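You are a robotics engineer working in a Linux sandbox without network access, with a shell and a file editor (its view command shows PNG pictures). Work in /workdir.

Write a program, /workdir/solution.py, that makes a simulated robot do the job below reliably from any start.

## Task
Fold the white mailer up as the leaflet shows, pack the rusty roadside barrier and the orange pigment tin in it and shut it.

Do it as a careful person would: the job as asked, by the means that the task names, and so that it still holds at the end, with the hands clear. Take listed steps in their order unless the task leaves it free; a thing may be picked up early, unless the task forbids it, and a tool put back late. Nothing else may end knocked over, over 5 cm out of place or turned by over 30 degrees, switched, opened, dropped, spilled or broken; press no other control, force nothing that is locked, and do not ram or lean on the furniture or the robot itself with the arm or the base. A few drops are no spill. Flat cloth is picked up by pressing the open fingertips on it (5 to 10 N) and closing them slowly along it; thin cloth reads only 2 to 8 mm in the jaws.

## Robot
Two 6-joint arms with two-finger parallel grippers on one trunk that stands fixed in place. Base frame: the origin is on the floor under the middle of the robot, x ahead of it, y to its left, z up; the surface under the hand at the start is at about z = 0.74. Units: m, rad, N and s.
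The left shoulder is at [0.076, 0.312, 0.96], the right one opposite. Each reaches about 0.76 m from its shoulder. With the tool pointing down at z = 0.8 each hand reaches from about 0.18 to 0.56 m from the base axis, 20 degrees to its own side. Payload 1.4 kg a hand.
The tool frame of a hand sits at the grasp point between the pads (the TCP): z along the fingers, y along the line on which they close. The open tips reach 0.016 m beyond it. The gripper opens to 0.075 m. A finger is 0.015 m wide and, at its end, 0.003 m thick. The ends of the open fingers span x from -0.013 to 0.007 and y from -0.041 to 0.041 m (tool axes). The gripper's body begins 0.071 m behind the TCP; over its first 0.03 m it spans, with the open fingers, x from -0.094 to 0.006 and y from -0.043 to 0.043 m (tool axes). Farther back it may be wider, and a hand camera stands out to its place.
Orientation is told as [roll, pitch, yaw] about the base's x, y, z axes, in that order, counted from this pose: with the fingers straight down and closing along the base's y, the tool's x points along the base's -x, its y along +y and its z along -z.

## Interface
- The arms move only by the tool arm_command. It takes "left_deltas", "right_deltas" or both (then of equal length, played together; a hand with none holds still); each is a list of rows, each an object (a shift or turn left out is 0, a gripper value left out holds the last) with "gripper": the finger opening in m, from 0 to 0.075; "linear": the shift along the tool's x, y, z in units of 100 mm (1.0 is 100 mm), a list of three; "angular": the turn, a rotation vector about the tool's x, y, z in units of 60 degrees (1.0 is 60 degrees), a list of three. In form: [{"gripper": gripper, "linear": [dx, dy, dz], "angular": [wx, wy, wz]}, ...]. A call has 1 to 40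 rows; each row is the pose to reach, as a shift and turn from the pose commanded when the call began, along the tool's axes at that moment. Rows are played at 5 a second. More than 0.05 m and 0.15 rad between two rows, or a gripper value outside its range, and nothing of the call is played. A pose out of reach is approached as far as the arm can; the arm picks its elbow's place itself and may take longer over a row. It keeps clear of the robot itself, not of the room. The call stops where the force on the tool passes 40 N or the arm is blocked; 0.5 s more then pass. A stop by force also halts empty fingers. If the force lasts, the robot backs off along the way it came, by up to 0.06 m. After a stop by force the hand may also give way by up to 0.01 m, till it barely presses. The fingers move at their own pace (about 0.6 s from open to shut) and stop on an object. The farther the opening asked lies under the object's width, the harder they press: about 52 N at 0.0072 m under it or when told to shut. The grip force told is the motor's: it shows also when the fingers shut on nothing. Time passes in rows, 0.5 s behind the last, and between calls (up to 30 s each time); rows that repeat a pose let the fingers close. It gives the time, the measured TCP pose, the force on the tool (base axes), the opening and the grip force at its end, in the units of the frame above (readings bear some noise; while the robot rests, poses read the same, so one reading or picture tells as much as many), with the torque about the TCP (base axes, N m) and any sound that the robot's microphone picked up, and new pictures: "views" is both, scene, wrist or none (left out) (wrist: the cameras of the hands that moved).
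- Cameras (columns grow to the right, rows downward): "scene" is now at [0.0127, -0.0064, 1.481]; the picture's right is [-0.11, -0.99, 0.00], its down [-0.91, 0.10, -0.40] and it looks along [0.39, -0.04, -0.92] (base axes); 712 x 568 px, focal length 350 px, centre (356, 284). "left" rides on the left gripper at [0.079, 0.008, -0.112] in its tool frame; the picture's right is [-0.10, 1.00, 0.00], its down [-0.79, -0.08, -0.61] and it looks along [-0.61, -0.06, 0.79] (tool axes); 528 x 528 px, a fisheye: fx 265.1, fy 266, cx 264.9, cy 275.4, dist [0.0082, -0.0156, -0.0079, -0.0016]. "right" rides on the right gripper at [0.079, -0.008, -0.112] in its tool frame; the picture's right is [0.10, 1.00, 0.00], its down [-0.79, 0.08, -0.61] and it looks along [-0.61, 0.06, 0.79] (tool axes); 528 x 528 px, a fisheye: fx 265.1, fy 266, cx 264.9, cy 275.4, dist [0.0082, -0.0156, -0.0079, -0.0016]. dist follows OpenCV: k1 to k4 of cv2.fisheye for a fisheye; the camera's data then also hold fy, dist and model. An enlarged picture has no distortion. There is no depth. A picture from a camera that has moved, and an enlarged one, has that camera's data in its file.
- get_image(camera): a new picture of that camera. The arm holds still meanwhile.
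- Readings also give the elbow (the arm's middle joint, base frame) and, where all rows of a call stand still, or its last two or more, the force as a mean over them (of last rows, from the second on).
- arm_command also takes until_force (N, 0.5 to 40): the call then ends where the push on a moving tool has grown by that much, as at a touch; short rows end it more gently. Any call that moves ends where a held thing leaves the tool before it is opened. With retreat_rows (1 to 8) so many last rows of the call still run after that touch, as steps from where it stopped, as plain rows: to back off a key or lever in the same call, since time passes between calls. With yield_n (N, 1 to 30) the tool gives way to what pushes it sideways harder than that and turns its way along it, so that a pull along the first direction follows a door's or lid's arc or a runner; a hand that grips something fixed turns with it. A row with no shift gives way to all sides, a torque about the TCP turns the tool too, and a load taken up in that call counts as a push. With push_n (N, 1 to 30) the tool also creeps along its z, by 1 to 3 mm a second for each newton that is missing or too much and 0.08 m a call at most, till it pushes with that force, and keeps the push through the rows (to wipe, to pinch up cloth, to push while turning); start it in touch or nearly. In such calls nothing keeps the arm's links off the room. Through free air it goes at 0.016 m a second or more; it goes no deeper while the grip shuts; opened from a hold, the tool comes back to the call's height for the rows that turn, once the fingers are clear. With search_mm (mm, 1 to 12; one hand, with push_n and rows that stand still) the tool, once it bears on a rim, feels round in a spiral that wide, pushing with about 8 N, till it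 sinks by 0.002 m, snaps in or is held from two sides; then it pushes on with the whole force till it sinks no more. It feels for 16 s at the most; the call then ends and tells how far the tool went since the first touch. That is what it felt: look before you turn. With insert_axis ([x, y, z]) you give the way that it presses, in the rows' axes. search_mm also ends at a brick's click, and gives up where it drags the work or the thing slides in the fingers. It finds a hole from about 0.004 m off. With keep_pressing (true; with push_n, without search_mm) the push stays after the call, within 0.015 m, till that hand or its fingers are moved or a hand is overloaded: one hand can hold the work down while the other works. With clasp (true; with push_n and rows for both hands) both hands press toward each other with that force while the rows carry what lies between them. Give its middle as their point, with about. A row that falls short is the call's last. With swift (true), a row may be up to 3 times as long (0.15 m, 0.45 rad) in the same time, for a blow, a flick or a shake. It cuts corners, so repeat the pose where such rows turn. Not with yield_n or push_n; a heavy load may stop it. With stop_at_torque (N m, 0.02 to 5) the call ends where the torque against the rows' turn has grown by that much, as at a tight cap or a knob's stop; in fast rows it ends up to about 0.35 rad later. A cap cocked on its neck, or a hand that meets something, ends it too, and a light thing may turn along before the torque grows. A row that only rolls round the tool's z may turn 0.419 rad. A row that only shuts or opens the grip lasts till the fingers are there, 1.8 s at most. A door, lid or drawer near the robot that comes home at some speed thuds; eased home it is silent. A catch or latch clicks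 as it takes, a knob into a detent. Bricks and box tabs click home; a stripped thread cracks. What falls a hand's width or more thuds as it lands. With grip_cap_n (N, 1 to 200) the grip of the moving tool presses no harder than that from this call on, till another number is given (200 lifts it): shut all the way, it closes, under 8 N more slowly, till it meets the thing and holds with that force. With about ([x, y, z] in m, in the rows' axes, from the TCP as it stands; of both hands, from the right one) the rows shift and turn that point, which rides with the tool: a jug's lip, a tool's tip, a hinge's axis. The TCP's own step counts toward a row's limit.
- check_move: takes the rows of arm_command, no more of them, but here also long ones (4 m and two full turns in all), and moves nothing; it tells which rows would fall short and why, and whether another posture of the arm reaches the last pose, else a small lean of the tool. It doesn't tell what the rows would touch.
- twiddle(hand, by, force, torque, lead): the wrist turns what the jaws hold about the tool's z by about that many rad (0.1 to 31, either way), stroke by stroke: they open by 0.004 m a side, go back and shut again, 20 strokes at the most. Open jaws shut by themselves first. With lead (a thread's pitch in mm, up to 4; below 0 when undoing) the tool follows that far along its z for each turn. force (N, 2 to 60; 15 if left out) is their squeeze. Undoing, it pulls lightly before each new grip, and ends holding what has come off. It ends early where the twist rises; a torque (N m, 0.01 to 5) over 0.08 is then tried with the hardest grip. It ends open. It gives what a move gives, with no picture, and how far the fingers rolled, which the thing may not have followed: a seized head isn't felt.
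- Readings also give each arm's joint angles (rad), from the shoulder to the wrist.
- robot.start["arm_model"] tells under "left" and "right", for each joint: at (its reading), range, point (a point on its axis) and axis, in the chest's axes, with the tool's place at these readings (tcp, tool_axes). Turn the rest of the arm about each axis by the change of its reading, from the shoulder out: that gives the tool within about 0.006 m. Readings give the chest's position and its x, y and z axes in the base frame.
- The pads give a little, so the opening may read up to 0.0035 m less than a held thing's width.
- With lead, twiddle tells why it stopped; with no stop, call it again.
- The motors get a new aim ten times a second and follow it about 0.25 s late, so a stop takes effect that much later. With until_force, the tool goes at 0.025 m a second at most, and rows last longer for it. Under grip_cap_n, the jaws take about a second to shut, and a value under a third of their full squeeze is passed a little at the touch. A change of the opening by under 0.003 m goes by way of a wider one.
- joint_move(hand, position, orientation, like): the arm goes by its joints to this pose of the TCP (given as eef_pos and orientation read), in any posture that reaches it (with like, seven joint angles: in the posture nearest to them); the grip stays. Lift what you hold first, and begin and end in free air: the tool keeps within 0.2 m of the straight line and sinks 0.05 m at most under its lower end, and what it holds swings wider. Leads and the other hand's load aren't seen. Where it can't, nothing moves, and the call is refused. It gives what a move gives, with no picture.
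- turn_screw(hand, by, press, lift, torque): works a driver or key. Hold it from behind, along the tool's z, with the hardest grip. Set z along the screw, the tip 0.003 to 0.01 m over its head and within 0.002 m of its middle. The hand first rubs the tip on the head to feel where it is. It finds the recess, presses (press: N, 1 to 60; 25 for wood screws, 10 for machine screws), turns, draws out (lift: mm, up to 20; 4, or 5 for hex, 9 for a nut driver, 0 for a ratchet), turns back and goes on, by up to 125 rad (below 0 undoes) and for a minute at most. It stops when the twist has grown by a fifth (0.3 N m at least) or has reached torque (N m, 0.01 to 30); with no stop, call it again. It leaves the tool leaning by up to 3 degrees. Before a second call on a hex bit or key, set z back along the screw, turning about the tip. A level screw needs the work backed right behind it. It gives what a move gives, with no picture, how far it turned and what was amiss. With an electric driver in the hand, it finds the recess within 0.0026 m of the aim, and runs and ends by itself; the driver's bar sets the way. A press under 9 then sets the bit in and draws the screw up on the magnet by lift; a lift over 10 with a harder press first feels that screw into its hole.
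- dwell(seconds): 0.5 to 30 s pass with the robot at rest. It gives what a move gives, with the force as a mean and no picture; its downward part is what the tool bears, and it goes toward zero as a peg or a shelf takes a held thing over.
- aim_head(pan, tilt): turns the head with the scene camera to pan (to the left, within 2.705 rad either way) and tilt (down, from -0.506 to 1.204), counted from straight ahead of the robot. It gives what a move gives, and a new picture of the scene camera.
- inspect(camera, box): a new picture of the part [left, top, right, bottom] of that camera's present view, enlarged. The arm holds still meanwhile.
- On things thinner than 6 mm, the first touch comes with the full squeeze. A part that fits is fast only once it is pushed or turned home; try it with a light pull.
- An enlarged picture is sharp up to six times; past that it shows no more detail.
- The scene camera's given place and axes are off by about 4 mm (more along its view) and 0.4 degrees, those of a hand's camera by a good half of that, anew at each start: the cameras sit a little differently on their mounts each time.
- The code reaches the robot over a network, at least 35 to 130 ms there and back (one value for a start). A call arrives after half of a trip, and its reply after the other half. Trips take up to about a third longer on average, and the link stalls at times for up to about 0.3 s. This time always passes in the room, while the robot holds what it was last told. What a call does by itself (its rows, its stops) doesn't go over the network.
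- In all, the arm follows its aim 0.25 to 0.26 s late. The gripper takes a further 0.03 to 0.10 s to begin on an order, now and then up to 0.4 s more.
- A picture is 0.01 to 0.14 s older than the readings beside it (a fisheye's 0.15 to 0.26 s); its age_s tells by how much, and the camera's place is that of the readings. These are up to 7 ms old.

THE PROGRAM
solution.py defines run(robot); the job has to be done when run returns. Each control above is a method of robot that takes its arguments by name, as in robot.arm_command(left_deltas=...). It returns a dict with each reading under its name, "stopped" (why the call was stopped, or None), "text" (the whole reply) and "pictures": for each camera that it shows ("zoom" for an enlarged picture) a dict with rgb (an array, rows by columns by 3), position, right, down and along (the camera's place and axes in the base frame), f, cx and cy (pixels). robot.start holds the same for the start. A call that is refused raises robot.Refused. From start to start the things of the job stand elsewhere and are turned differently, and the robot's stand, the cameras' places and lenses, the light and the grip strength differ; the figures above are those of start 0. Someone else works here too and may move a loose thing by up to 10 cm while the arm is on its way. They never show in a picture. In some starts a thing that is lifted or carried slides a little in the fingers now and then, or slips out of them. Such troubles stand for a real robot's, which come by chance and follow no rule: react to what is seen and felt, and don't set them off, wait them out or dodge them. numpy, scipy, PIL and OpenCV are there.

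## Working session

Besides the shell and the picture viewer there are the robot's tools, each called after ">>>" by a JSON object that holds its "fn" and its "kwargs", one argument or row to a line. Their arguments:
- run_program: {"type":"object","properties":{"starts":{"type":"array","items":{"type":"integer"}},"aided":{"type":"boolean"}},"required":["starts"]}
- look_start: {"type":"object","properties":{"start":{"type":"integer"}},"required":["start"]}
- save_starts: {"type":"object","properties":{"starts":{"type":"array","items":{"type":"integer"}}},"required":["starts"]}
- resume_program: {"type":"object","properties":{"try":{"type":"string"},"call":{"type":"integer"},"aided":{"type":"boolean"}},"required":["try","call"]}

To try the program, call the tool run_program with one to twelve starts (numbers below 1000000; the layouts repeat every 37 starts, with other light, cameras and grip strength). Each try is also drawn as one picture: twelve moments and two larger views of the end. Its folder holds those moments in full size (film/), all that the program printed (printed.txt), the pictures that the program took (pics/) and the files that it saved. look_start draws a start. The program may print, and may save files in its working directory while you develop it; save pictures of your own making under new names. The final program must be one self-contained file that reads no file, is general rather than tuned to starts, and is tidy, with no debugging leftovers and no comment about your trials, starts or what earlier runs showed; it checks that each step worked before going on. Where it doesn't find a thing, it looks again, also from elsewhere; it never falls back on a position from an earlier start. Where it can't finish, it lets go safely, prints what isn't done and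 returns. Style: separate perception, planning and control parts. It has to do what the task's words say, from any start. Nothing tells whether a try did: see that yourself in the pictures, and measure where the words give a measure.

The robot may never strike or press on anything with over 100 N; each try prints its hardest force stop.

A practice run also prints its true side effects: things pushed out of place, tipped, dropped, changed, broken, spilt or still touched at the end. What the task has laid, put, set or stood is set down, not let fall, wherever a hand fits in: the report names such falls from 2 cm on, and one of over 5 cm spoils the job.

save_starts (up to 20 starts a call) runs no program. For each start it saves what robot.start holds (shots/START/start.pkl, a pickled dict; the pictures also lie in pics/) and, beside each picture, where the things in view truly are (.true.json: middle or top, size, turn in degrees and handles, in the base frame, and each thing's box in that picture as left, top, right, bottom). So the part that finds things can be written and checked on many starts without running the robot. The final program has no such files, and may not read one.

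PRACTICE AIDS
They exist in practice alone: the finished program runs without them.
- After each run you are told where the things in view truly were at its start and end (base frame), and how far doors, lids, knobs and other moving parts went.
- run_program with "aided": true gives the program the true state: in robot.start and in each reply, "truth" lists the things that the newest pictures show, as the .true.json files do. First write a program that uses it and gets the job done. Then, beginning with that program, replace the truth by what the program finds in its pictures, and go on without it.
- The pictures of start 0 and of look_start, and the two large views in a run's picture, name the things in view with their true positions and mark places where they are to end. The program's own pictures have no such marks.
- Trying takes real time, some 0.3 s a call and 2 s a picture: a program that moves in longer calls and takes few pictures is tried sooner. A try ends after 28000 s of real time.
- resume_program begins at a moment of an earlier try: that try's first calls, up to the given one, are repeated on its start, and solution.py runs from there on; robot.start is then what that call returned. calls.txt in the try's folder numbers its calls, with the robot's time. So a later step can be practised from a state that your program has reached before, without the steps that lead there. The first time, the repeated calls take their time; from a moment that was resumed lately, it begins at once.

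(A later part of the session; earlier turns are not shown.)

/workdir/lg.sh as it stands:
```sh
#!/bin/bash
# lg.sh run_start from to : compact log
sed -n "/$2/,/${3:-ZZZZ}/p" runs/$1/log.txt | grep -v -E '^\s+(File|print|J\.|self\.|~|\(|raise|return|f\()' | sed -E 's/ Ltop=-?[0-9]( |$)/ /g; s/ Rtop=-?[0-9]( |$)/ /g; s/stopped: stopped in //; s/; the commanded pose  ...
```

>>> {"fn": "run_program", "kwargs": {
  "starts": [20,21,22,23,24,25,44,83,89],
  "aided": true
}}

```text
start 20: the program ran to its end; ended at 1241 s after 508 calls; force stops 0; side effects: none; picture: runs/069_start20/film.png
truly, at the start (base frame, m): white mailer middle [0.327, 0.209, 0.741], turned -76.0 degrees; rusty roadside barrier middle [0.235, -0.128, 0.752], turned 107.0 degrees; white mailer inside top [0.331, 0.21, 0.743], turned -76.0 degrees; orange pigment tin middle [0.453, -0.107, 0.749], turned -110.0 degrees; white mailer left outer wall middle [0.295, 0.336, 0.741], turned to 0.0 degrees (shut 90.0, open 0.0); white mailer left front ear middle [0.207, 0.305, 0.741], turned to -0.0 degrees (shut 90.0, open 0.0); white mailer left wall top middle [0.286, 0.371, 0.741], turned to 0.0 degrees (shut 90.0, open 0.0); white mailer front wall middle [0.236, 0.186, 0.741], turned to 0.0 degrees (shut 90.0, open 0.0); white mailer right inner wall middle [0.376, 0.013, 0.741], turned to 0.0 degrees (shut 90.0, open 0.0); white mailer left back ear middle [0.387, 0.35, 0.741], turned to 0.0 degrees (shut 90.0, open 0.0); white mailer back wall middle [0.418, 0.232, 0.741], turned to -0.0 degrees (shut 90.0, open 0.0); white mailer right wall top middle [0.368, 0.047, 0.741], turned to 0.0 degrees (shut 90.0, open 0.0); white mailer left inner wall middle [0.277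, 0.405, 0.741], turned to 0.0 degrees (shut 90.0, open 0.0); white mailer right front ear middle [0.267, 0.068, 0.741], turned to -0.0 degrees (shut 90.0, open 0.0); white mailer right outer wall middle [0.359, 0.082, 0.741], turned to 0.0 degrees (shut 90.0, open 0.0); white mailer left lid wing middle [0.481, 0.363, 0.741], turned to 0.0 degrees (shut 90.0, open 0.0)
truly, at the end (base frame, m): white mailer middle [0.384, 0.208, 0.742], turned -59.0 degrees; rusty roadside barrier middle [0.268, -0.265, 0.752], turned 161.0 degrees; white mailer inside top [0.387, 0.21, 0.743], turned -59.0 degrees; orange pigment tin middle [0.418, -0.294, 0.749], turned -162.0 degrees; white mailer front wall middle [0.325, 0.172, 0.773], turned to 77.3 degrees (shut 90.0, open 0.0); white mailer right front ear middle [0.4, 0.099, 0.778], turned to 77.1 degrees (shut 90.0, open 0.0); white mailer left front ear middle [0.294, 0.272, 0.778], turned to 75.7 degrees (shut 90.0, open 0.0); white mailer right outer wall middle [0.449, 0.1, 0.759], turned to 33.1 degrees (shut 90.0, open 0.0); white mailer left outer wall middle [0.315, 0.319, 0.742], turned to 0.3 degrees (shut 90.0, open 0.0); white mailer back wall middle [0.458, 0.253, 0.762], turned to 39.5 degrees (shut 90.0, open 0.0); white mailer right wall top middle [0.465, 0.075, 0.779], turned to 1.0 degrees (shut 90.0, open 0.0); white mailer right back ear middle [0.495, 0.157, 0.782], turned to 75.4 degrees (shut 90.0, open 0.0); white mailer right inner wall middle [0.472, 0.063, 0.811], turned to 35.6 degrees (shut 90.0, open 0.0); white mailer left back ear middle [0.389, 0.33, 0.782], turned to 76.3 degrees (shut 90.0, open 0.0); white mailer left wall top middle [0.297, 0.35, 0.742], turned to 0.4 degrees (shut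 90.0, open 0.0); white mailer left inner wall middle [0.283, 0.373, 0.764], turned to 42.3 degrees (shut 90.0, open 0.0)
truly, parts that move: white mailer left outer wall turns from 90 (shut) to 0 (open) degrees: 0 at the start, -0.2 to 2.2 on the way, 0.3 at the end; white mailer left front ear turns from 90 (shut) to 0 (open) degrees: -0 at the start, -76.9 to 138.2 on the way, 75.7 at the end; white mailer left wall top turns from 90 (shut) to 0 (open) degrees: 0 at the start, 0 to 10.9 on the way, 0.4 at the end; white mailer front wall turns from 90 (shut) to 0 (open) degrees: 0 at the start, 0 to 162.4 on the way, 77.3 at the end; white mailer right inner wall turns from 90 (shut) to 0 (open) degrees: 0 at the start, 0 to 77.9 on the way, 35.6 at the end; white mailer left back ear turns from 90 (shut) to 0 (open) degrees: 0 at the start, 0 to 117.5 on the way, 76.3 at the end; white mailer back wall turns from 90 (shut) to 0 (open) degrees: -0 at the start, -0.5 to 82.1 on the way, 39.5 at the end; white mailer right wall top turns from 90 (shut) to 0 (open) degrees: 0 at the start, -0.6 to 3.2 on the way, 1 at the end

start 21: the program ran to its end; ended at 1361 s after 561 calls; force stops 0; side effects: none; picture: runs/069_start21/film.png
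truly, at the start (base frame, m): white mailer middle [0.309, 0.205, 0.741], turned -74.0 degrees; rusty roadside barrier middle [0.412, -0.117, 0.752], turned 14.0 degrees; white mailer inside top [0.312, 0.206, 0.743], turned -74.0 degrees; orange pigment tin middle [0.216, -0.033, 0.749], turned -156.0 degrees; green rag middle [0.277, -0.424, 0.761], its own corners [[0.282, -0.363, 0.742], [0.195, -0.399, 0.742], [0.352, -0.403, 0.764], [0.379, -0.412, 0.741]], 24% lying open; white mailer left outer wall middle [0.272, 0.33, 0.741], turned to 0.0 degrees (shut 90.0, open 0.0); white mailer left back ear middle [0.363, 0.348, 0.741], turned to 0.0 degrees (shut 90.0, open 0.0); white mailer left wall top middle [0.262, 0.365, 0.741], turned to 0.0 degrees (shut 90.0, open 0.0); white mailer back wall middle [0.399, 0.231, 0.741], turned to -0.0 degrees (shut 90.0, open 0.0); white mailer left front ear middle [0.185, 0.296, 0.741], turned to -0.0 degrees (shut 90.0, open 0.0); white mailer left inner wall middle [0.252, 0.399, 0.741], turned to 0.0 degrees (shut 90.0, open 0.0); white mailer front wall middle [0.219, 0.178, 0.741], turned to 0.0 degrees (shut 90.0, open 0.0); white mailer left lid wing middle [0.457, 0.364, 0.741], turned to 0.0 degrees (shut 90.0, open 0.0); white mailer lid middle [0.488, 0.257, 0.741], turned to -0.0 degrees (shut 90.0, open 0.0); orange t-shirt middle [0.522, -0.472, 0.784], its own corners (two of the hem, then the upper outer ends) [[0.428, -0.48, 0.743], [0.533, -0.453, 0.742], [0.442, -0.601, 0.752], [0.453, -0.413, 0.741]], the middle of its top edge [0.633, -0.504, 0.745], 12% lying open; white mailer right outer wall middle [0.345, 0.079, 0.741], turned to 0.0 degrees (shut 90.0, open 0.0)
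truly, at the end (base frame, m): white mailer middle [0.394, 0.19, 0.742], turned -72.0 degrees; rusty roadside barrier middle [0.373, -0.282, 0.752], turned -9.0 degrees; white mailer inside top [0.398, 0.191, 0.743], turned -72.0 degrees; orange pigment tin middle [0.247, -0.244, 0.749], turned 116.0 degrees; white mailer front wall middle [0.331, 0.169, 0.773], turned to 80.9 degrees (shut 90.0, open 0.0); white mailer right front ear middle [0.388, 0.082, 0.777], turned to 78.3 degrees (shut 90.0, open 0.0); white mailer left front ear middle [0.326, 0.272, 0.777], turned to 80.9 degrees (shut 90.0, open 0.0); white mailer right outer wall middle [0.435, 0.069, 0.756], turned to 25.8 degrees (shut 90.0, open 0.0); white mailer back wall middle [0.477, 0.217, 0.762], turned to 38.3 degrees (shut 90.0, open 0.0); white mailer left outer wall middle [0.353, 0.314, 0.742], turned to 0.2 degrees (shut 90.0, open 0.0); white mailer right back ear middle [0.492, 0.115, 0.782], turned to 75.3 degrees (shut 90.0, open 0.0); white mailer right wall top middle [0.445, 0.038, 0.771], turned to 0.9 degrees (shut 90.0, open 0.0); white mailer left back ear middle [0.428, 0.308, 0.782], turned to 76.2 degrees (shut 90.0, open 0.0); white mailer right inner wall middle [0.451, 0.02, 0.801], turned to 33.6 degrees (shut 90.0, open 0.0); white mailer left wall top middle [0.342, 0.348, 0.742], turned to 0.6 degrees (shut 90.0, open 0.0); white mailer left inner wall middle [0.333, 0.373, 0.764], turned to 43.0 degrees (shut 90.0, open 0.0)
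truly, parts that move: white mailer left outer wall turns from 90 (shut) to 0 (open) degrees: 0 at the start, -0.2 to 1.9 on the way, 0.2 at the end; white mailer left back ear turns from 90 (shut) to 0 (open) degrees: 0 at the start, 0 to 114.2 on the way, 76.2 at the end; white mailer left wall top turns from 90 (shut) to 0 (open) degrees: 0 at the start, -1.5 to 5.3 on the way, 0.6 at the end; white mailer back wall turns from 90 (shut) to 0 (open) degrees: -0 at the start, -0.2 to 81.7 on the way, 38.3 at the end; white mailer left front ear turns from 90 (shut) to 0 (open) degrees: -0 at the start, -75.5 to 147 on the way, 80.9 at the end; white mailer left inner wall turns from 90 (shut) to 0 (open) degrees: 0 at the start, 0 to 68.4 on the way, 43 at the end; white mailer front wall turns from 90 (shut) to 0 (open) degrees: 0 at the start, 0 to 162.1 on the way, 80.9 at the end; white mailer left lid wing turns from 90 (shut) to 0 (open) degrees: 0 at the start, 0 to 0.6 on the way, 0.4 at the end

start 22: the program ran to its end; ended at 1929 s after 755 calls; force stops 0; side effects: order box lid is still touched; picture: runs/069_start22/film.png
truly, at the start (base frame, m): white mailer middle [0.317, 0.229, 0.741], turned -58.0 degrees; rusty roadside barrier middle [0.357, -0.18, 0.752], turned 48.0 degrees; white mailer inside top [0.32, 0.231, 0.743], turned -58.0 degrees; orange pigment tin middle [0.215, 0.064, 0.749], turned 102.0 degrees; white mailer right front ear middle [0.302, 0.076, 0.741], turned to -0.0 degrees (shut 90.0, open 0.0); white mailer left outer wall middle [0.248, 0.34, 0.741], turned to 0.0 degrees (shut 90.0, open 0.0); white mailer front wall middle [0.237, 0.179, 0.741], turned to 0.0 degrees (shut 90.0, open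 0.0); white mailer back wall middle [0.397, 0.278, 0.741], turned to -0.0 degrees (shut 90.0, open 0.0); white mailer left front ear middle [0.174, 0.284, 0.741], turned to -0.0 degrees (shut 90.0, open 0.0); white mailer left wall top middle [0.229, 0.371, 0.741], turned to 0.0 degrees (shut 90.0, open 0.0); white mailer left back ear middle [0.332, 0.381, 0.741], turned to 0.0 degrees (shut 90.0, open 0.0); white mailer right wall top middle [0.404, 0.086, 0.741], turned to 0.0 degrees (shut 90.0, open 0.0); white mailer left inner wall middle [0.211, 0.401, 0.741], turned to 0.0 degrees (shut 90.0, open 0.0); white mailer right inner wall middle [0.423, 0.056, 0.741], turned to 0.0 degrees (shut 90.0, open 0.0); white mailer right outer wall middle [0.385, 0.117, 0.741], turned to 0.0 degrees (shut 90.0, open 0.0); white mailer right back ear middle [0.46, 0.173, 0.741], turned to 0.0 degrees (shut 90.0, open 0.0)
truly, at the end (base frame, m): white mailer middle [0.364, 0.045, 0.741], turned -101.0 degrees; white mailer lid middle [0.368, 0.044, 0.806], turned to 92.8 degrees (shut 90.0, open 0.0); white mailer tuck flap middle [0.308, 0.056, 0.777], turned to 86.4 degrees (shut 90.0, open 0.0); white mailer front wall middle [0.303, 0.057, 0.774], turned to 89.1 degrees (shut 90.0, open 0.0); white mailer right wall top middle [0.345, -0.048, 0.807], turned to 88.1 degrees (shut 90.0, open 0.0); white mailer right lid wing middle [0.35, -0.041, 0.782], turned to 89.0 degrees (shut 90.0, open 0.0); white mailer left wall top middle [0.382, 0.138, 0.807], turned to 90.1 degrees (shut 90.0, open 0.0); white mailer left lid wing middle [0.384, 0.129, 0.782], turned to 90.3 degrees (shut 90.0, open 0.0); white mailer right front ear middle [0.311, -0.041, 0.773], turned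 to 89.5 degrees (shut 90.0, open 0.0); white mailer back wall middle [0.425, 0.033, 0.774], turned to 87.4 degrees (shut 90.0, open 0.0); white mailer right inner wall middle [0.345, -0.045, 0.775], turned to 91.3 degrees (shut 90.0, open 0.0); white mailer left front ear middle [0.349, 0.145, 0.773], turned to 89.5 degrees (shut 90.0, open 0.0); white mailer left inner wall middle [0.382, 0.135, 0.775], turned to 89.3 degrees (shut 90.0, open 0.0); white mailer right outer wall middle [0.344, -0.052, 0.774], turned to 89.6 degrees (shut 90.0, open 0.0); white mailer left outer wall middle [0.383, 0.142, 0.774], turned to 89.6 degrees (shut 90.0, open 0.0); white mailer left back ear middle [0.417, 0.131, 0.774], turned to 89.5 degrees (shut 90.0, open 0.0)
truly, parts that move: white mailer right front ear turns from 90 (shut) to 0 (open) degrees: -0 at the start, -77.8 to 145.5 on the way, 89.5 at the end; white mailer left outer wall turns from 90 (shut) to 0 (open) degrees: 0 at the start, -0.2 to 90.5 on the way, 89.6 at the end; white mailer front wall turns from 90 (shut) to 0 (open) degrees: 0 at the start, 0 to 162.5 on the way, 89.1 at the end; white mailer back wall turns from 90 (shut) to 0 (open) degrees: -0 at the start, -0.4 to 92.2 on the way, 87.4 at the end; white mailer left front ear turns from 90 (shut) to 0 (open) degrees: -0 at the start, -77.8 to 144 on the way, 89.5 at the end; white mailer left wall top turns from 90 (shut) to 0 (open) degrees: 0 at the start, -0.5 to 91.2 on the way, 90.1 at the end; white mailer left back ear turns from 90 (shut) to 0 (open) degrees: 0 at the start, 0 to 114.4 on the way, 89.5 at the end; white mailer right wall top turns from 90 (shut) to 0 (open) degrees: 0 at the start, -0.8 to 91.5 on the way, 88.1 at the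 end

start 23: the program ran to its end; ended at 1801 s after 723 calls; force stops 0; side effects: none; picture: runs/069_start23/film.png
truly, at the start (base frame, m): white mailer middle [0.421, 0.079, 0.741], turned -30.0 degrees; rusty roadside barrier middle [0.417, -0.363, 0.752], turned -96.0 degrees; white mailer inside top [0.423, 0.083, 0.743], turned -30.0 degrees; orange pigment tin middle [0.514, -0.329, 0.749], turned 177.0 degrees; white mailer left lid wing middle [0.418, 0.297, 0.741], turned to 0.0 degrees (shut 90.0, open 0.0); green rag middle [0.377, -0.574, 0.761], its own corners [[0.382, -0.514, 0.742], [0.295, -0.549, 0.742], [0.452, -0.553, 0.764], [0.479, -0.562, 0.741]], 24% lying open; white mailer tuck flap middle [0.559, 0.318, 0.741], turned to -0.0 degrees (shut 90.0, open 0.0); white mailer left back ear middle [0.361, 0.221, 0.741], turned to 0.0 degrees (shut 90.0, open 0.0); white mailer lid middle [0.514, 0.241, 0.741], turned to -0.0 degrees (shut 90.0, open 0.0); white mailer left inner wall middle [0.246, 0.18, 0.741], turned to -0.0 degrees (shut 90.0, open 0.0); white mailer left wall top middle [0.277, 0.163, 0.741], turned to -0.0 degrees (shut 90.0, open 0.0); white mailer back wall middle [0.468, 0.161, 0.741], turned to -0.0 degrees (shut 90.0, open 0.0); white mailer left outer wall middle [0.308, 0.145, 0.741], turned to -0.0 degrees (shut 90.0, open 0.0); white mailer right lid wing middle [0.611, 0.186, 0.741], turned to 0.0 degrees (shut 90.0, open 0.0)
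truly, at the end (base frame, m): white mailer middle [0.379, 0.012, 0.741], turned -97.0 degrees; green rag middle [0.377, -0.574, 0.761], its own corners [[0.382, -0.514, 0.742], [0.295, -0.549, 0.742], [0.452, -0.553, 0.764], [0.479, -0.562, 0.741]], 24% lying open
truly, parts that move: white mailer left lid wing turns from 90 (shut) to 0 (open) degrees: 0 at the start, 0 to 172 on the way, 89.4 at the end; white mailer tuck flap turns from 90 (shut) to 0 (open) degrees: -0 at the start, -1.5 to 119 on the way, 83.2 at the end; white mailer left back ear turns from 90 (shut) to 0 (open) degrees: 0 at the start, 0 to 98.1 on the way, 89.5 at the end; white mailer lid turns from 90 (shut) to 0 (open) degrees: -0 at the start, -1.6 to 95.6 on the way, 95.6 at the end; white mailer left inner wall turns from 90 (shut) to 0 (open) degrees: -0 at the start, -0.1 to 139.1 on the way, 89.3 at the end; white mailer left wall top turns from 90 (shut) to 0 (open) degrees: -0 at the start, -0.1 to 91 on the way, 90.1 at the end; white mailer back wall turns from 90 (shut) to 0 (open) degrees: -0 at the start, -0.2 to 86.9 on the way, 84.6 at the end; white mailer left outer wall turns from 90 (shut) to 0 (open) degrees: -0 at the start, -0.2 to 90.5 on the way, 89.5 at the end

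start 24: the program ran to its end; ended at 1661 s after 707 calls; force stops 1, the hardest at 40 N; side effects: none; picture: runs/069_start24/film.png
truly, at the start (base frame, m): white mailer middle [0.346, 0.191, 0.741], turned -52.0 degrees; rusty roadside barrier middle [0.517, -0.141, 0.752], turned 82.0 degrees; white mailer inside top [0.35, 0.193, 0.743], turned -52.0 degrees; orange pigment tin middle [0.371, -0.037, 0.749], turned 31.0 degrees; green rag middle [0.327, -0.474, 0.761], its own corners [[0.332, -0.414, 0.742], [0.245, -0.449, 0.742], [0.402, -0.453, 0.764], [0.429, -0.462, 0.741]], 24% lying open; white mailer left back ear middle [0.344, 0.344, 0.741], turned to 0.0 degrees (shut 90.0, open 0.0); white mailer back wall middle [0.42, 0.249, 0.741], turned to -0.0 degrees (shut 90.0, open 0.0); white mailer left outer wall middle [0.265, 0.294, 0.741], turned to 0.0 degrees (shut 90.0, open 0.0); white mailer left wall top middle [0.243, 0.322, 0.741], turned to 0.0 degrees (shut 90.0, open 0.0); white mailer left lid wing middle [0.425, 0.394, 0.741], turned to 0.0 degrees (shut 90.0, open 0.0); white mailer lid middle [0.493, 0.306, 0.741], turned to -0.0 degrees (shut 90.0, open 0.0); white mailer left inner wall middle [0.221, 0.35, 0.741], turned to 0.0 degrees (shut 90.0, open 0.0); white mailer left front ear middle [0.198, 0.23, 0.741], turned to -0.0 degrees (shut 90.0, open 0.0); white mailer front wall middle [0.273, 0.133, 0.741], turned to 0.0 degrees (shut 90.0, open 0.0); orange t-shirt middle [0.572, -0.522, 0.784], its own corners (two of the hem, then the upper outer ends) [[0.478, -0.531, 0.743], [0.582, -0.503, 0.742], [0.491, -0.651, 0.752], [0.503, -0.463, 0.741]], the middle of its top edge [0.682, -0.555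, 0.745], 12% lying open; white mailer right back ear middle [0.495, 0.152, 0.741], turned to 0.0 degrees (shut 90.0, open 0.0)
truly, at the end (base frame, m): white mailer middle [0.369, 0.027, 0.741], turned -84.0 degrees; green rag middle [0.327, -0.474, 0.761], its own corners [[0.332, -0.414, 0.742], [0.245, -0.449, 0.742], [0.402, -0.453, 0.764], [0.429, -0.462, 0.741]], 24% lying open
truly, parts that move: white mailer left back ear turns from 90 (shut) to 0 (open) degrees: 0 at the start, 0 to 110.3 on the way, 89.5 at the end; white mailer back wall turns from 90 (shut) to 0 (open) degrees: -0 at the start, -0.6 to 89.2 on the way, 84.4 at the end; white mailer left outer wall turns from 90 (shut) to 0 (open) degrees: 0 at the start, -0.2 to 90.5 on the way, 89.5 at the end; white mailer left wall top turns from 90 (shut) to 0 (open) degrees: 0 at the start, -0.1 to 90.9 on the way, 90 at the end; white mailer left lid wing turns from 90 (shut) to 0 (open) degrees: 0 at the start, 0 to 172 on the way, 89.4 at the end; white mailer lid turns from 90 (shut) to 0 (open) degrees: -0 at the start, -1.4 to 94.8 on the way, 92.6 at the end; white mailer left inner wall turns from 90 (shut) to 0 (open) degrees: 0 at the start, 0 to 138.3 on the way, 89.4 at the end; white mailer left front ear turns from 90 (shut) to 0 (open) degrees: -0 at the start, -77.7 to 147.6 on the way, 89.5 at the end

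start 25: the program ran to its end; ended at 1599 s after 676 calls; force stops 1, the hardest at 40 N; side effects: none; picture: runs/069_start25/film.png
truly, at the start (base frame, m): white mailer middle [0.459, 0.107, 0.741], turned -69.0 degrees; rusty roadside barrier middle [0.481, -0.194, 0.752], turned 9.0 degrees; white mailer inside top [0.462, 0.109, 0.743], turned -69.0 degrees; orange pigment tin middle [0.36, -0.251, 0.749], turned 48.0 degrees; white mailer right front ear middle [0.415, -0.04, 0.741], turned to -0.0 degrees (shut 90.0, open 0.0); white mailer right inner wall middle [0.53, -0.082, 0.741], turned to 0.0 degrees (shut 90.0, open 0.0); white mailer left inner wall middle [0.387, 0.297, 0.741], turned to 0.0 degrees (shut 90.0, open 0.0); white mailer right wall top middle [0.518, -0.049, 0.741], turned to 0.0 degrees (shut 90.0, open 0.0); white mailer right outer wall middle [0.505, -0.015, 0.741], turned to 0.0 degrees (shut 90.0, open 0.0); white mailer left wall top middle [0.4, 0.264, 0.741], turned to 0.0 degrees (shut 90.0, open 0.0); white mailer front wall middle [0.371, 0.074, 0.741], turned to 0.0 degrees (shut 90.0, open 0.0); white mailer left outer wall middle [0.412, 0.23, 0.741], turned to 0.0 degrees (shut 90.0, open 0.0); white mailer left front ear middle [0.329, 0.189, 0.741], turned to -0.0 degrees (shut 90.0, open 0.0); white mailer left back ear middle [0.502, 0.255, 0.741], turned to 0.0 degrees (shut 90.0, open 0.0); green rag middle [0.427, -0.524, 0.761], its own corners [[0.432, -0.464, 0.742], [0.345, -0.499, 0.742], [0.502, -0.503, 0.764], [0.529, -0.512, 0.741]], 24% lying open; white mailer right back ear middle [0.589, 0.026, 0.741], turned to 0.0 degrees (shut 90.0, open 0.0)
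truly, at the end (base frame, m): white mailer middle [0.387, 0.023, 0.741], turned -99.0 degrees; green rag middle [0.427, -0.524, 0.761], its own corners [[0.432, -0.464, 0.742], [0.345, -0.499, 0.742], [0.502, -0.503, 0.764], [0.529, -0.512, 0.741]], 24% lying open
truly, parts that move: white mailer right front ear turns from 90 (shut) to 0 (open) degrees: -0 at the start, -56.2 to 131.6 on the way, 89.5 at the end; white mailer right inner wall turns from 90 (shut) to 0 (open) degrees: 0 at the start, -0.3 to 137.6 on the way, 91.4 at the end; white mailer left inner wall turns from 90 (shut) to 0 (open) degrees: 0 at the start, -0.4 to 138.4 on the way, 89.4 at the end; white mailer right wall top turns from 90 (shut) to 0 (open) degrees: 0 at the start, -0.1 to 91.4 on the way, 88 at the end; white mailer right outer wall turns from 90 (shut) to 0 (open) degrees: 0 at the start, -0.2 to 90.5 on the way, 89.6 at the end; white mailer left wall top turns from 90 (shut) to 0 (open) degrees: 0 at the start, -0.3 to 91.3 on the way, 90 at the end; white mailer front wall turns from 90 (shut) to 0 (open) degrees: 0 at the start, 0 to 156.9 on the way, 88.6 at the end; white mailer left outer wall turns from 90 (shut) to 0 (open) degrees: 0 at the start, -0.2 to 90.5 on the way, 89.5 at the end

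start 44: the program ran to its end; ended at 1258 s after 521 calls; force stops 0; side effects: none; picture: runs/069_start44/film.png
truly, at the start (base frame, m): white mailer middle [0.291, 0.37, 0.741], turned -86.0 degrees; rusty roadside barrier middle [0.319, -0.105, 0.752], turned -80.0 degrees; white mailer inside top [0.295, 0.37, 0.743], turned -86.0 degrees; orange pigment tin middle [0.299, 0.043, 0.749], turned -137.0 degrees; green rag middle [0.277, -0.374, 0.761], its own corners [[0.282, -0.313, 0.742], [0.195, -0.349, 0.742], [0.352, -0.353, 0.764], [0.379, -0.362, 0.741]], 24% lying open; white mailer right outer wall middle [0.3, 0.239, 0.741], turned to 0.0 degrees (shut 90.0, open 0.0); white mailer front wall middle [0.198, 0.364, 0.741], turned to 0.0 degrees (shut 90.0, open 0.0); white mailer right front ear middle [0.207, 0.241, 0.741], turned to -0.0 degrees (shut 90.0, open 0.0); white mailer back wall middle [0.385, 0.375, 0.741], turned to -0.0 degrees (shut 90.0, open 0.0); white mailer right wall top middle [0.302, 0.203, 0.741], turned to 0.0 degrees (shut 90.0, open 0.0); white mailer right back ear middle [0.392, 0.253, 0.741], turned to 0.0 degrees (shut 90.0, open 0.0); white mailer right inner wall middle [0.304, 0.168, 0.741], turned to 0.0 degrees (shut 90.0, open 0.0); orange t-shirt middle [0.522, -0.422, 0.784], its own corners (two of the hem, then the upper outer ends) [[0.428, -0.43, 0.743], [0.533, -0.403, 0.742], [0.442, -0.551, 0.752], [0.453, -0.363, 0.741]], the middle of its top edge [0.632, -0.454, 0.745], 12% lying open; white mailer left outer wall middle [0.283, 0.5, 0.741], turned to 0.0 degrees (shut 90.0, open 0.0); white mailer left front ear middle [0.191, 0.486, 0.741], turned to -0.0 degrees (shut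 90.0, open 0.0); white mailer left back ear middle [0.376, 0.498, 0.741], turned to 0.0 degrees (shut 90.0, open 0.0)
truly, at the end (base frame, m): white mailer middle [0.363, 0.254, 0.741], turned -69.0 degrees; rusty roadside barrier middle [0.273, -0.235, 0.752], turned 178.0 degrees; white mailer inside top [0.367, 0.256, 0.743], turned -69.0 degrees; orange pigment tin middle [0.431, -0.243, 0.749], turned 131.0 degrees; white mailer front wall middle [0.302, 0.23, 0.773], turned to 82.6 degrees (shut 90.0, open 0.0); white mailer right front ear middle [0.363, 0.148, 0.776], turned to 80.5 degrees (shut 90.0, open 0.0); white mailer left front ear middle [0.291, 0.332, 0.776], turned to 83.2 degrees (shut 90.0, open 0.0); white mailer right outer wall middle [0.41, 0.135, 0.755], turned to 23.5 degrees (shut 90.0, open 0.0); white mailer back wall middle [0.444, 0.286, 0.762], turned to 38.6 degrees (shut 90.0, open 0.0); white mailer left outer wall middle [0.315, 0.376, 0.742], turned to 0.3 degrees (shut 90.0, open 0.0); white mailer right back ear middle [0.464, 0.184, 0.782], turned to 75.2 degrees (shut 90.0, open 0.0); white mailer left back ear middle [0.39, 0.374, 0.782], turned to 75.8 degrees (shut 90.0, open 0.0); white mailer right wall top middle [0.422, 0.104, 0.769], turned to 0.9 degrees (shut 90.0, open 0.0); white mailer right inner wall middle [0.427, 0.091, 0.8], turned to 45.6 degrees (shut 90.0, open 0.0); white mailer left wall top middle [0.302, 0.41, 0.742], turned to 0.8 degrees (shut 90.0, open 0.0); white mailer left inner wall middle [0.292, 0.434, 0.764], turned to 43.2 degrees (shut 90.0, open 0.0)
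truly, parts that move: white mailer right outer wall turns from 90 (shut) to 0 (open) degrees: 0 at the start, -0.2 to 37.3 on the way, 23.5 at the end; white mailer front wall turns from 90 (shut) to 0 (open) degrees: 0 at the start, 0 to 160.5 on the way, 82.6 at the end; white mailer right front ear turns from 90 (shut) to 0 (open) degrees: -0 at the start, -67.9 to 150.3 on the way, 80.5 at the end; white mailer back wall turns from 90 (shut) to 0 (open) degrees: -0 at the start, -0.3 to 82.5 on the way, 38.6 at the end; white mailer right wall top turns from 90 (shut) to 0 (open) degrees: 0 at the start, -0.1 to 8.8 on the way, 0.9 at the end; white mailer right back ear turns from 90 (shut) to 0 (open) degrees: 0 at the start, 0 to 96.3 on the way, 75.2 at the end; white mailer right inner wall turns from 90 (shut) to 0 (open) degrees: 0 at the start, -0.3 to 91.3 on the way, 45.6 at the end; white mailer left outer wall turns from 90 (shut) to 0 (open) degrees: 0 at the start, -0.2 to 0.9 on the way, 0.3 at the end

start 83: the program ran to its end; ended at 1498 s after 644 calls; force stops 1, the hardest at 40 N; side effects: none; picture: runs/069_start83/film.png
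truly, at the start (base frame, m): white mailer middle [0.442, 0.19, 0.741], turned -72.0 degrees; rusty roadside barrier middle [0.436, -0.15, 0.752], turned -73.0 degrees; white mailer inside top [0.446, 0.191, 0.743], turned -72.0 degrees; orange pigment tin middle [0.528, -0.103, 0.749], turned 2.0 degrees; white mailer front wall middle [0.353, 0.161, 0.741], turned to 0.0 degrees (shut 90.0, open 0.0); white mailer left front ear middle [0.316, 0.278, 0.741], turned to -0.0 degrees (shut 90.0, open 0.0); green rag middle [0.427, -0.474, 0.761], its own corners [[0.432, -0.414, 0.742], [0.345, -0.449, 0.742], [0.502, -0.453, 0.764], [0.529, -0.462, 0.741]], 24% lying open; white mailer left outer wall middle [0.401, 0.315, 0.741], turned to 0.0 degrees (shut 90.0, open 0.0); white mailer right front ear middle [0.391, 0.045, 0.741], turned to -0.0 degrees (shut 90.0, open 0.0); white mailer left wall top middle [0.39, 0.349, 0.741], turned to 0.0 degrees (shut 90.0, open 0.0); white mailer left inner wall middle [0.38, 0.382, 0.741], turned to 0.0 degrees (shut 90.0, open 0.0); white mailer right outer wall middle [0.482, 0.065, 0.741], turned to 0.0 degrees (shut 90.0, open 0.0); white mailer back wall middle [0.531, 0.219, 0.741], turned to -0.0 degrees (shut 90.0, open 0.0); white mailer left back ear middle [0.492, 0.335, 0.741], turned to 0.0 degrees (shut 90.0, open 0.0); white mailer right wall top middle [0.493, 0.031, 0.741], turned to 0.0 degrees (shut 90.0, open 0.0); white mailer right inner wall middle [0.504, -0.002, 0.741], turned to 0.0 degrees (shut 90.0, open 0.0)
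truly, at the end (base frame, m): white mailer middle [0.387, 0.018, 0.741], turned -102.0 degrees; green rag middle [0.427, -0.474, 0.761], its own corners [[0.432, -0.414, 0.742], [0.345, -0.449, 0.742], [0.502, -0.453, 0.764], [0.529, -0.462, 0.741]], 24% lying open
truly, parts that move: white mailer front wall turns from 90 (shut) to 0 (open) degrees: 0 at the start, 0 to 156.7 on the way, 88.7 at the end; white mailer left front ear turns from 90 (shut) to 0 (open) degrees: -0 at the start, -55.7 to 152.5 on the way, 89.5 at the end; white mailer left outer wall turns from 90 (shut) to 0 (open) degrees: 0 at the start, -0.2 to 90.5 on the way, 89.6 at the end; white mailer right front ear turns from 90 (shut) to 0 (open) degrees: -0 at the start, -55.7 to 142.7 on the way, 89.5 at the end; white mailer left wall top turns from 90 (shut) to 0 (open) degrees: 0 at the start, 0 to 91 on the way, 89.9 at the end; white mailer left inner wall turns from 90 (shut) to 0 (open) degrees: 0 at the start, 0 to 139 on the way, 89.4 at the end; white mailer right outer wall turns from 90 (shut) to 0 (open) degrees: 0 at the start, -0.2 to 90.4 on the way, 89.6 at the end; white mailer back wall turns from 90 (shut) to 0 (open) degrees: -0 at the start, -0.6 to 88.8 on the way, 84.7 at the end

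start 89: the program ran to its end; ended at 1846 s after 771 calls; force stops 1, the hardest at 40 N; side effects: none; picture: runs/069_start89/film.png
truly, at the start (base frame, m): white mailer middle [0.456, 0.083, 0.741], turned -43.0 degrees; rusty roadside barrier middle [0.432, -0.237, 0.752], turned 38.0 degrees; white mailer inside top [0.458, 0.086, 0.743], turned -43.0 degrees; orange pigment tin middle [0.44, -0.342, 0.749], turned -34.0 degrees; white mailer right front ear middle [0.482, -0.068, 0.741], turned to -0.0 degrees (shut 90.0, open 0.0); white mailer left inner wall middle [0.308, 0.221, 0.741], turned to 0.0 degrees (shut 90.0, open 0.0); white mailer left wall top middle [0.334, 0.197, 0.741], turned to 0.0 degrees (shut 90.0, open 0.0); white mailer left back ear middle [0.429, 0.234, 0.741], turned to 0.0 degrees (shut 90.0, open 0.0); white mailer left lid wing middle [0.502, 0.296, 0.741], turned to 0.0 degrees (shut 90.0, open 0.0); white mailer front wall middle [0.392, 0.014, 0.741], turned to 0.0 degrees (shut 90.0, open 0.0); white mailer left outer wall middle [0.36, 0.172, 0.741], turned to 0.0 degrees (shut 90.0, open 0.0); white mailer right wall top middle [0.578, -0.031, 0.741], turned to 0.0 degrees (shut 90.0, open 0.0); white mailer right outer wall middle [0.551, -0.007, 0.741], turned to 0.0 degrees (shut 90.0, open 0.0); white mailer right inner wall middle [0.603, -0.055, 0.741], turned to 0.0 degrees (shut 90.0, open 0.0); green rag middle [0.427, -0.574, 0.761], its own corners [[0.432, -0.514, 0.742], [0.345, -0.549, 0.742], [0.502, -0.553, 0.764], [0.529, -0.562, 0.741]], 24% lying open; white mailer left front ear middle [0.303, 0.099, 0.741], turned to -0.0 degrees (shut 90.0, open 0.0)
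truly, at the end (base frame, m): white mailer middle [0.37, 0.037, 0.741], turned -92.0 degrees; white mailer back wall middle [0.434, 0.034, 0.774], turned to 84.5 degrees (shut 90.0, open 0.0); white mailer lid middle [0.378, 0.037, 0.814], turned to 88.2 degrees (shut 90.0, open 0.0); white mailer tuck flap middle [0.315, 0.039, 0.793], turned to 89.4 degrees (shut 90.0, open 0.0); white mailer right back ear middle [0.403, -0.06, 0.775], turned to 89.5 degrees (shut 90.0, open 0.0); white mailer front wall middle [0.308, 0.039, 0.774], turned to 88.7 degrees (shut 90.0, open 0.0); white mailer right wall top middle [0.366, -0.058, 0.807], turned to 90.1 degrees (shut 90.0, open 0.0); white mailer left wall top middle [0.374, 0.132, 0.807], turned to 89.6 degrees (shut 90.0, open 0.0); white mailer right lid wing middle [0.371, -0.051, 0.79], turned to 88.9 degrees (shut 90.0, open 0.0); white mailer left lid wing middle [0.378, 0.124, 0.79], turned to 90.0 degrees (shut 90.0, open 0.0); white mailer right inner wall middle [0.366, -0.054, 0.775], turned to 89.3 degrees (shut 90.0, open 0.0); white mailer right outer wall middle [0.366, -0.061, 0.774], turned to 89.6 degrees (shut 90.0, open 0.0); white mailer right front ear middle [0.331, -0.057, 0.773], turned to 89.5 degrees (shut 90.0, open 0.0); white mailer left front ear middle [0.339, 0.133, 0.773], turned to 89.5 degrees (shut 90.0, open 0.0); white mailer left inner wall middle [0.373, 0.128, 0.775], turned to 89.7 degrees (shut 90.0, open 0.0); white mailer left back ear middle [0.411, 0.131, 0.775], turned to 89.5 degrees (shut 90.0, open 0.0)
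truly, parts that move: white mailer right front ear turns from 90 (shut) to 0 (open) degrees: -0 at the start, -68.8 to 139.9 on the way, 89.5 at the end; white mailer left inner wall turns from 90 (shut) to 0 (open) degrees: 0 at the start, -0.2 to 136.8 on the way, 89.7 at the end; white mailer left wall top turns from 90 (shut) to 0 (open) degrees: 0 at the start, -0.8 to 90.6 on the way, 89.6 at the end; white mailer left back ear turns from 90 (shut) to 0 (open) degrees: 0 at the start, 0 to 102 on the way, 89.5 at the end; white mailer left lid wing turns from 90 (shut) to 0 (open) degrees: 0 at the start, -1.6 to 172 on the way, 90 at the end; white mailer front wall turns from 90 (shut) to 0 (open) degrees: 0 at the start, 0 to 160.5 on the way, 88.7 at the end; white mailer left outer wall turns from 90 (shut) to 0 (open) degrees: 0 at the start, -0.2 to 90.5 on the way, 89.6 at the end; white mailer right wall top turns from 90 (shut) to 0 (open) degrees: 0 at the start, -0.9 to 91.5 on the way, 90.1 at the end
```

```bash
cd /workdir; for s in 20 21 22 23 24 25 44 83 89; do echo "--- $s"; grep -E '^==|ASTRAY|Stuck|Error' runs/069_start$s/log.txt | cut -c1-110 | awk '/^==/{printf "%s ", $2"@"$4"/"$6; next}{print "\n   "$0}' | grep -v '^$' | sed 's/real=//g'; echo; done
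```

```text
--- 20
sur@5/15 cal@39/154 aside@71/223 
     !! ASTRAY ution.py", line 2111, in pinch Astray()
edges@216/787 ends@254/1012 
     !! ASTRAY lution.py", line 1999, in look Astray()
front@340/1457 
     !! ASTRAY lution.py", line 1999, in look Astray()
     !! ASTRAY lution.py", line 1999, in look Astray()
     !! ASTRAY lution.py", line 1999, in look Astray()
     !! ASTRAY lution.py", line 1999, in look Astray()
     !! ASTRAY lution.py", line 1999, in look Astray()
       raise Stuck(what)
   sol.Stuck: the right wall doesn't lock

--- 21
sur@5/13 cal@39/146 aside@75/218 edges@207/758 ends@245/982 
     !! ASTRAY ution.py", line 2387, in slide Stuck('the mailer has no free way to where the hands reach it')
     !! ASTRAY ution.py", line 2387, in slide Stuck('the mailer has no free way to where the hands reach it')
     !! ASTRAY ution.py", line 2387, in slide Stuck('the mailer has no free way to where the hands reach it')
     !! ASTRAY ution.py", line 2387, in slide Stuck('the mailer has no free way to where the hands reach it')
     !! ASTRAY solution.py", line 1891, in go Astray()
     !! ASTRAY solution.py", line 1891, in go Astray()
front@393/1702 
     !! ASTRAY lution.py", line 1999, in look Astray()
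     !! ASTRAY lution.py", line 1999, in look Astray()
     !! ASTRAY lution.py", line 1999, in look Astray()
     !! ASTRAY lution.py", line 1999, in look Astray()
     !! ASTRAY lution.py", line 1999, in look Astray()
       raise Stuck(what)
   sol.Stuck: the right wall doesn't lock

--- 22
sur@5/17 cal@40/156 aside@73/232 edges@229/889 ends@278/1196 front@349/1630 
     !! ASTRAY lution.py", line 1999, in look Astray()
     !! ASTRAY lution.py", line 1999, in look Astray()
     !! ASTRAY lution.py", line 1999, in look Astray()
     !! ASTRAY lution.py", line 1999, in look Astray()
right@528/2703 left@588/3112 pack@639/3284 wings@701/3636 
   AssertionError: time up

--- 23
sur@5/12 cal@39/133 aside@39/134 
     !! ASTRAY ution.py", line 2111, in pinch Astray()
     !! ASTRAY ution.py", line 2111, in pinch Astray()
     !! ASTRAY ution.py", line 2111, in pinch Astray()
     !! ASTRAY ution.py", line 2111, in pinch Astray()
edges@306/1209 ends@345/1422 front@441/2041 right@501/2418 left@562/2920 pack@614/3089 wings@676/3429 shut@723/3646 end@723/3646 

--- 24
sur@5/14 cal@39/151 aside@76/225 edges@224/822 ends@262/1044 front@325/1426 
     !! ASTRAY lution.py", line 1999, in look Astray()
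     !! ASTRAY lution.py", line 1999, in look Astray()
right@441/2069 left@503/2469 pack@553/2657 wings@615/3056 shut@707/3509 end@707/3509 

--- 25
sur@5/14 cal@39/158 aside@73/226 edges@208/840 ends@246/1071 
     !! ASTRAY lution.py", line 1999, in look Astray()
front@331/1510 
     !! ASTRAY lution.py", line 1999, in look Astray()
     !! ASTRAY lution.py", line 1999, in look Astray()
right@442/2116 left@505/2546 
     !! ASTRAY lution.py", line 1999, in look Astray()
pack@567/2793 wings@629/3153 shut@676/3356 end@676/3356 

--- 44
sur@5/13 cal@39/159 aside@71/235 edges@206/755 ends@244/981 
     !! ASTRAY ution.py", line 2387, in slide Stuck('the mailer has no free way to where the hands reach it')
     !! ASTRAY ution.py", line 2387, in slide Stuck('the mailer has no free way to where the hands reach it')
     !! ASTRAY ution.py", line 2387, in slide Stuck('the mailer has no free way to where the hands reach it')
     !! ASTRAY ution.py", line 2387, in slide Stuck('the mailer has no free way to where the hands reach it')
     !! ASTRAY ution.py", line 2387, in slide Stuck('the mailer has no free way to where the hands reach it')
front@360/1627 
     !! ASTRAY lution.py", line 1999, in look Astray()
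     !! ASTRAY lution.py", line 1999, in look Astray()
     !! ASTRAY lution.py", line 1999, in look Astray()
     !! ASTRAY lution.py", line 1999, in look Astray()
     !! ASTRAY lution.py", line 1999, in look Astray()
       raise Stuck(what)
   sol.Stuck: the right wall doesn't lock

--- 83
sur@5/13 cal@41/146 aside@76/219 edges@218/810 ends@256/1030 front@320/1374 
     !! ASTRAY lution.py", line 1999, in look Astray()
right@405/1807 left@469/2176 
     !! ASTRAY on.py", line 2087, in approach Astray()
pack@536/2421 wings@598/2793 shut@644/3015 end@644/3015 

--- 89
sur@5/14 cal@39/148 aside@56/190 
     !! ASTRAY ution.py", line 2111, in pinch Astray()
edges@222/883 ends@260/1115 
     !! ASTRAY lution.py", line 1999, in look Astray()
     !! ASTRAY lution.py", line 1999, in look Astray()
front@366/1689 
     !! ASTRAY lution.py", line 1999, in look Astray()
     !! ASTRAY lution.py", line 1999, in look Astray()
     !! ASTRAY lution.py", line 2119, in take Astray()
     !! ASTRAY lution.py", line 2119, in take Astray()
right@546/2730 
     !! ASTRAY lution.py", line 1999, in look Astray()
left@623/3254 pack@675/3443 wings@737/3830 
   AssertionError: time up
```

```bash
cd /workdir; for s in 20 24; do echo "--- $s"; W=260 ./lg.sh 069_start$s '>> right' '>> left' | head -34; done
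```

```text
--- 20
>> right
plan(5) the front L 0.0 along=-2 out=25 pitch=0 flip=1
[343] look 520/566 front=88 back=36 Lfe=77 Lbe=76 Linner=44 Rfe=76 Rbe=74 Rinner=36 @387,258,-80 | true:  384,255,-80
[344] take:reach L tip[-4, -62, 29] err[-1, 0, 3] w=1.9 F[1, -1, 1] | front=88 @385,255,-80
[345] take:sq0 L tip[-4, -62, 29] err[-1, 0, 3] w=1.9 F[1, 0, 1] |  @385,255,-80
[346] take:lead L tip[63, -56, 30] err[-1, 1, 4] w=1.9 F[-1, -1, -1] |  @400,204,-70
[347] bend:leave L tip[65, -56, 80] err[1, 3, 4] w=31.8 F[1, 1, 0] |  @401,204,-70
[349] look 436/487 front=87 back=36 Lfe=77 Lbe=76 Linner=45 Rfe=76 Rbe=74 Rinner=36 @403,206,-70 | true:  401,204,-70
plan(2) the floor L 0.0 x=48 y=44 lean_x=-1 lean_y=0 roll=119
[352] look 614/671 front=87 back=36 Lfe=76 Lbe=75 Linner=44 Rfe=76 Rbe=74 Rinner=36 @404,206,-70 | true:  401,204,-70
plan(1) the right inner R 1.9 along=-43 out=35 pitch=45 flip=0
[356] look 540/641 front=87 back=35 Lfe=76 Lbe=75 Linner=44 Rfe=76 Rbe=74 Rinner=36 @403,207,-70 | true:  401,204,-70
[357] take:reach R tip[194, -39, 33] err[4, 4, 3] w=2.2 F[0, 3, -4] | Rinner=51 @401,204,-70
[358] take:sq0 R tip[194, -39, 33] err[4, 4, 3] w=2.2 F[2, 0, -1] |  @401,204,-70
[359] take:lead R tip[155, -39, 91] err[4, 4, 4] w=2.2 F[-4, 6, -1] | front=83 Rwall=42 Rinner=46 @401,204,-70
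[360] bend:leave R tip[153, -76, 122] err[3, 2, 0] w=32.2 F[-2, 3, -2] | Rwall=37 Rinner=36 @401,204,-70
[362] look 499/593 front=82 back=36 Lfe=76 Lbe=75 Linner=44 Rfe=76 Rbe=75 Rwall=37 Rinner=38 @405,206,-70 | true:  401,204,-70
[363] let_go: L tip[-48, 46, 72] err[1, 2, 4] w=0.0 F[0, 1, -1] |  @401,204,-70
plan(2) the left back ear L 0.2 along=3 out=33 pitch=48 flip=-0
[367] look 625/714 front=83 back=36 Lfe=76 Lbe=75 Linner=44 Rfe=76 Rbe=75 Rwall=36 Rinner=39 @403,208,-70 | true:  401,204,-70
[368] take:reach L tip[-96, 66, 51] err[0, 0, 5] w=2.2 F[0, -2, 1] | Lfe=77 Lbe=87 @401,204,-69 z2 tilt1
[369] take:sq0 L tip[-96, 66, 51] err[0, 0, 4] w=2.2 F[-1, -2, 1] |  @401,204,-69 z2 tilt1
[370] take:lead L tip[-15, 17, 45] err[-49, -11, 3] w=2.2 F[-4, 1, 12] | back=61 Lbe=118 @340,167,-104
[372] look 72/578 front=86 back=67 Lfe=76 Lbe=86 Linner=40 Rfe=76 Rbe=72 Rwall=48 Rinner=42 @406,82,-79 | true: front=83 back=61 Lbe=118 Rbe=76 340,167,-104
!! ASTRAY lution.py", line 1999, in look Astray()
[373] let_go: L tip[-234, 63, 100] err[1, 1, 4] w=32.2 F[0, -2, -2] | back=41 Lbe=76 @409,199,-68
[376] look 414/461 front=83 back=41 Lfe=77 Lbe=77 Linner=46 Rfe=74 Rbe=74 Rwall=35 Rinner=36 @411,202,-69 | true:  409,199,-68
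[377] look 46/446 floor=33 front=85 back=34 Lfe=76 Lbe=88 Linner=44 Rfe=74 Rbe=74 Rwall=34 Rinner=38 @301,301,-110 | true: Lbe=76 409,199,-68
[378] look 94/436 floor=32 front=82 back=32 Lfe=75 Lbe=93 Lwall=-5 Linner=45 Rfe=78 Rbe=79 Rwall=17 Rinner=68 @367,179,-69 | true: Lbe=76 Lwall=0 409,199,-68
[379] look 53/439 floor=29 front=84 back=36 Lfe=78 Lbe=88 Linner=46 Rfe=76 Rbe=75 Rwall=39 Rinner=39 @492,237,-41 | true: Lbe=76 409,199,-68
[380] look 348/422 front=83 back=39 Lfe=75 Lbe=87 Linner=44 Rfe=76 Rbe=75 Rwall=34 Rinner=38 @412,201,-69 | true: Lbe=76 409,199,-68
[381] look 389/463 front=83 back=40 Lfe=76 Lbe=87 Linner=44 Rfe=76 Rbe=75 Rwall=34 Rinner=38 @412,201,-69 | true: Lbe=76 409,199,-68
plan(2) the left back ear L 0.1 along=-1 out=40 pitch=52 flip=-1
[388] look 634/713 front=83 back=41 Lfe=76 Lbe=76 Linner=44 Rfe=76 Rbe=75 Rwall=34 Rinner=38 @412,201,-69 | true:  409,199,-68
--- 24
>> right
plan(2) the floor L 0.2 x=50 y=36 lean_x=-9 lean_y=4 roll=114
[328] look 580/646 front=89 back=37 Lfe=82 Lbe=75 Linner=46 Rfe=77 Rbe=74 Rinner=43 @394,142,-87 | true:  394,143,-87
plan(1) the right inner R 6.6 along=-15 out=29 pitch=45 flip=0
[332] look 532/649 front=89 back=36 Lfe=82 Lbe=75 Linner=48 Rfe=77 Rbe=74 Rinner=43 @393,141,-87 | true:  394,143,-87
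[333] take:reach R tip[188, -12, 23] err[1, 3, -2] w=2.0 F[1, 3, -6] | Rinner=52 @394,143,-87
[334] take:sq0 R tip[188, -12, 23] err[1, 3, -2] w=2.0 F[1, -1, -2] |  @394,143,-87
[335] take:lead R tip[154, -12, 77] err[4, 3, -3] w=2.0 F[-3, 3, 0] | front=84 Rwall=39 Rinner=49 @393,143,-87
[336] bend:leave R tip[152, -50, 110] err[2, 0, -5] w=32.0 F[-1, 3, -4] | Rwall=36 Rinner=44 @393,143,-87
[338] look 475/559 front=84 back=37 Lfe=82 Lbe=75 Linner=47 Rfe=77 Rbe=75 Rwall=35 Rinner=47 @394,142,-87 | true:  393,143,-87
[339] let_go: L tip[-54, 42, 70] err[1, 0, 2] w=0.0 F[1, 1, -1] |  @393,143,-87
plan(2) the left back ear L 0.6 along=2 out=27 pitch=41 flip=-1
[343] look 604/704 front=84 back=37 Lfe=82 Lbe=75 Linner=46 Rfe=77 Rbe=75 Rwall=35 Rinner=46 @394,142,-87 | true:  393,143,-87
[344] take:reach L tip[-96, 71, 44] err[0, 1, 3] w=2.0 F[-1, -4, 2] | Lbe=88 @394,144,-86 z2 tilt2
[345] take:sq0 L tip[-96, 71, 44] err[0, 1, 3] w=2.0 F[0, -4, 0] |  @394,144,-86 z2 tilt2
[346] take:lead L tip[-71, 48, 43] err[-31, -8, 2] w=2.0 F[-2, 4, 11] | back=65 Lbe=110 @376,143,-97
[348] look 85/589 front=80 back=70 Lfe=82 Lbe=90 Linner=44 Rfe=74 Rbe=74 Rwall=66 Rinner=39 @406,79,-82 | true: front=84 back=65 Lbe=110 Rfe=78 376,143,-97
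!! ASTRAY lution.py", line 1999, in look Astray()
[349] let_go: L tip[-151, 68, 93] err[2, 1, 1] w=32.0 F[2, 6, -1] | back=42 Lbe=76 @402,135,-86
[350] withdraw: L tip[-94, 71, 95] err[2, 2, 2] w=46.2 F[0, -1, -1] |  @402,135,-86
[351] withdraw: L tip[-94, 70, 124] err[2, 1, 1] w=46.2 F[-1, -4, -2] |  @402,135,-86
[354] look 420/461 front=84 back=41 Lfe=83 Lbe=77 Linner=49 Rfe=68 Rbe=74 Rwall=33 Rinner=45 @402,134,-86 | true: Linner=45 402,135,-86
[355] look 72/392 floor=42 front=86 back=33 Lfe=82 Lbe=86 Linner=47 Rfe=77 Rbe=75 Rwall=40 Rinner=54 @335,112,-85 | true:  402,135,-86
[356] look 49/462 floor=32 front=87 back=36 lid=4 Lfe=82 Lbe=93 Linner=47 Rfe=77 Rbe=74 Rwall=26 Rinner=42 Rwing=5 @290,197,-124 | true:  402,135,-86
[357] look 52/398 floor=38 front=81 back=29 Lfe=81 Lbe=86 Linner=45 Rfe=77 Rbe=74 Rwall=66 Rinner=41 @312,88,-65 | true:  402,135,-86
[358] look 363/419 front=84 back=39 Lfe=81 Lbe=87 Linner=47 Rfe=77 Rbe=75 Rwall=33 Rinner=46 @402,133,-86 | true:  402,135,-86
[359] look 390/448 front=84 back=39 Lfe=81 Lbe=87 Linner=47 Rfe=77 Rbe=75 Rwall=33 Rinner=46 @402,133,-86 | true:  402,135,-86
plan(2) the left back ear L 0.3 along=8 out=30 pitch=46 flip=-1
[366] look 608/708 front=84 back=41 Lfe=82 Lbe=75 Linner=47 Rfe=73 Rbe=75 Rwall=33 Rinner=45 @402,134,-86 | true:  402,135,-86
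[367] take:reach L tip[-94, 60, 44] err[1, -1, 4] w=2.0 F[-2, -4, 0] | Lbe=87 @403,132,-85
[368] take:sq0 L tip[-94, 60, 44] err[1, -1, 4] w=2.0 F[-1, -4, 0] |  @403,132,-85
[369] take:lead L tip[-73, 40, 39] err[-25, -5, 3] w=2.0 F[-3, 4, 7] | back=67 Lbe=107 @385,131,-94
[371] look 86/556 front=89 back=73 Lfe=82 Lbe=90 Lwall=-4 Linner=50 Rfe=76 Rbe=74 Rwall=54 Rinner=42 @419,76,-80 | true: front=84 back=67 lid=-1 Lbe=107 Lwall=0 Linner=45 385,131,-94
!! ASTRAY lution.py", line 1999, in look Astray()
```

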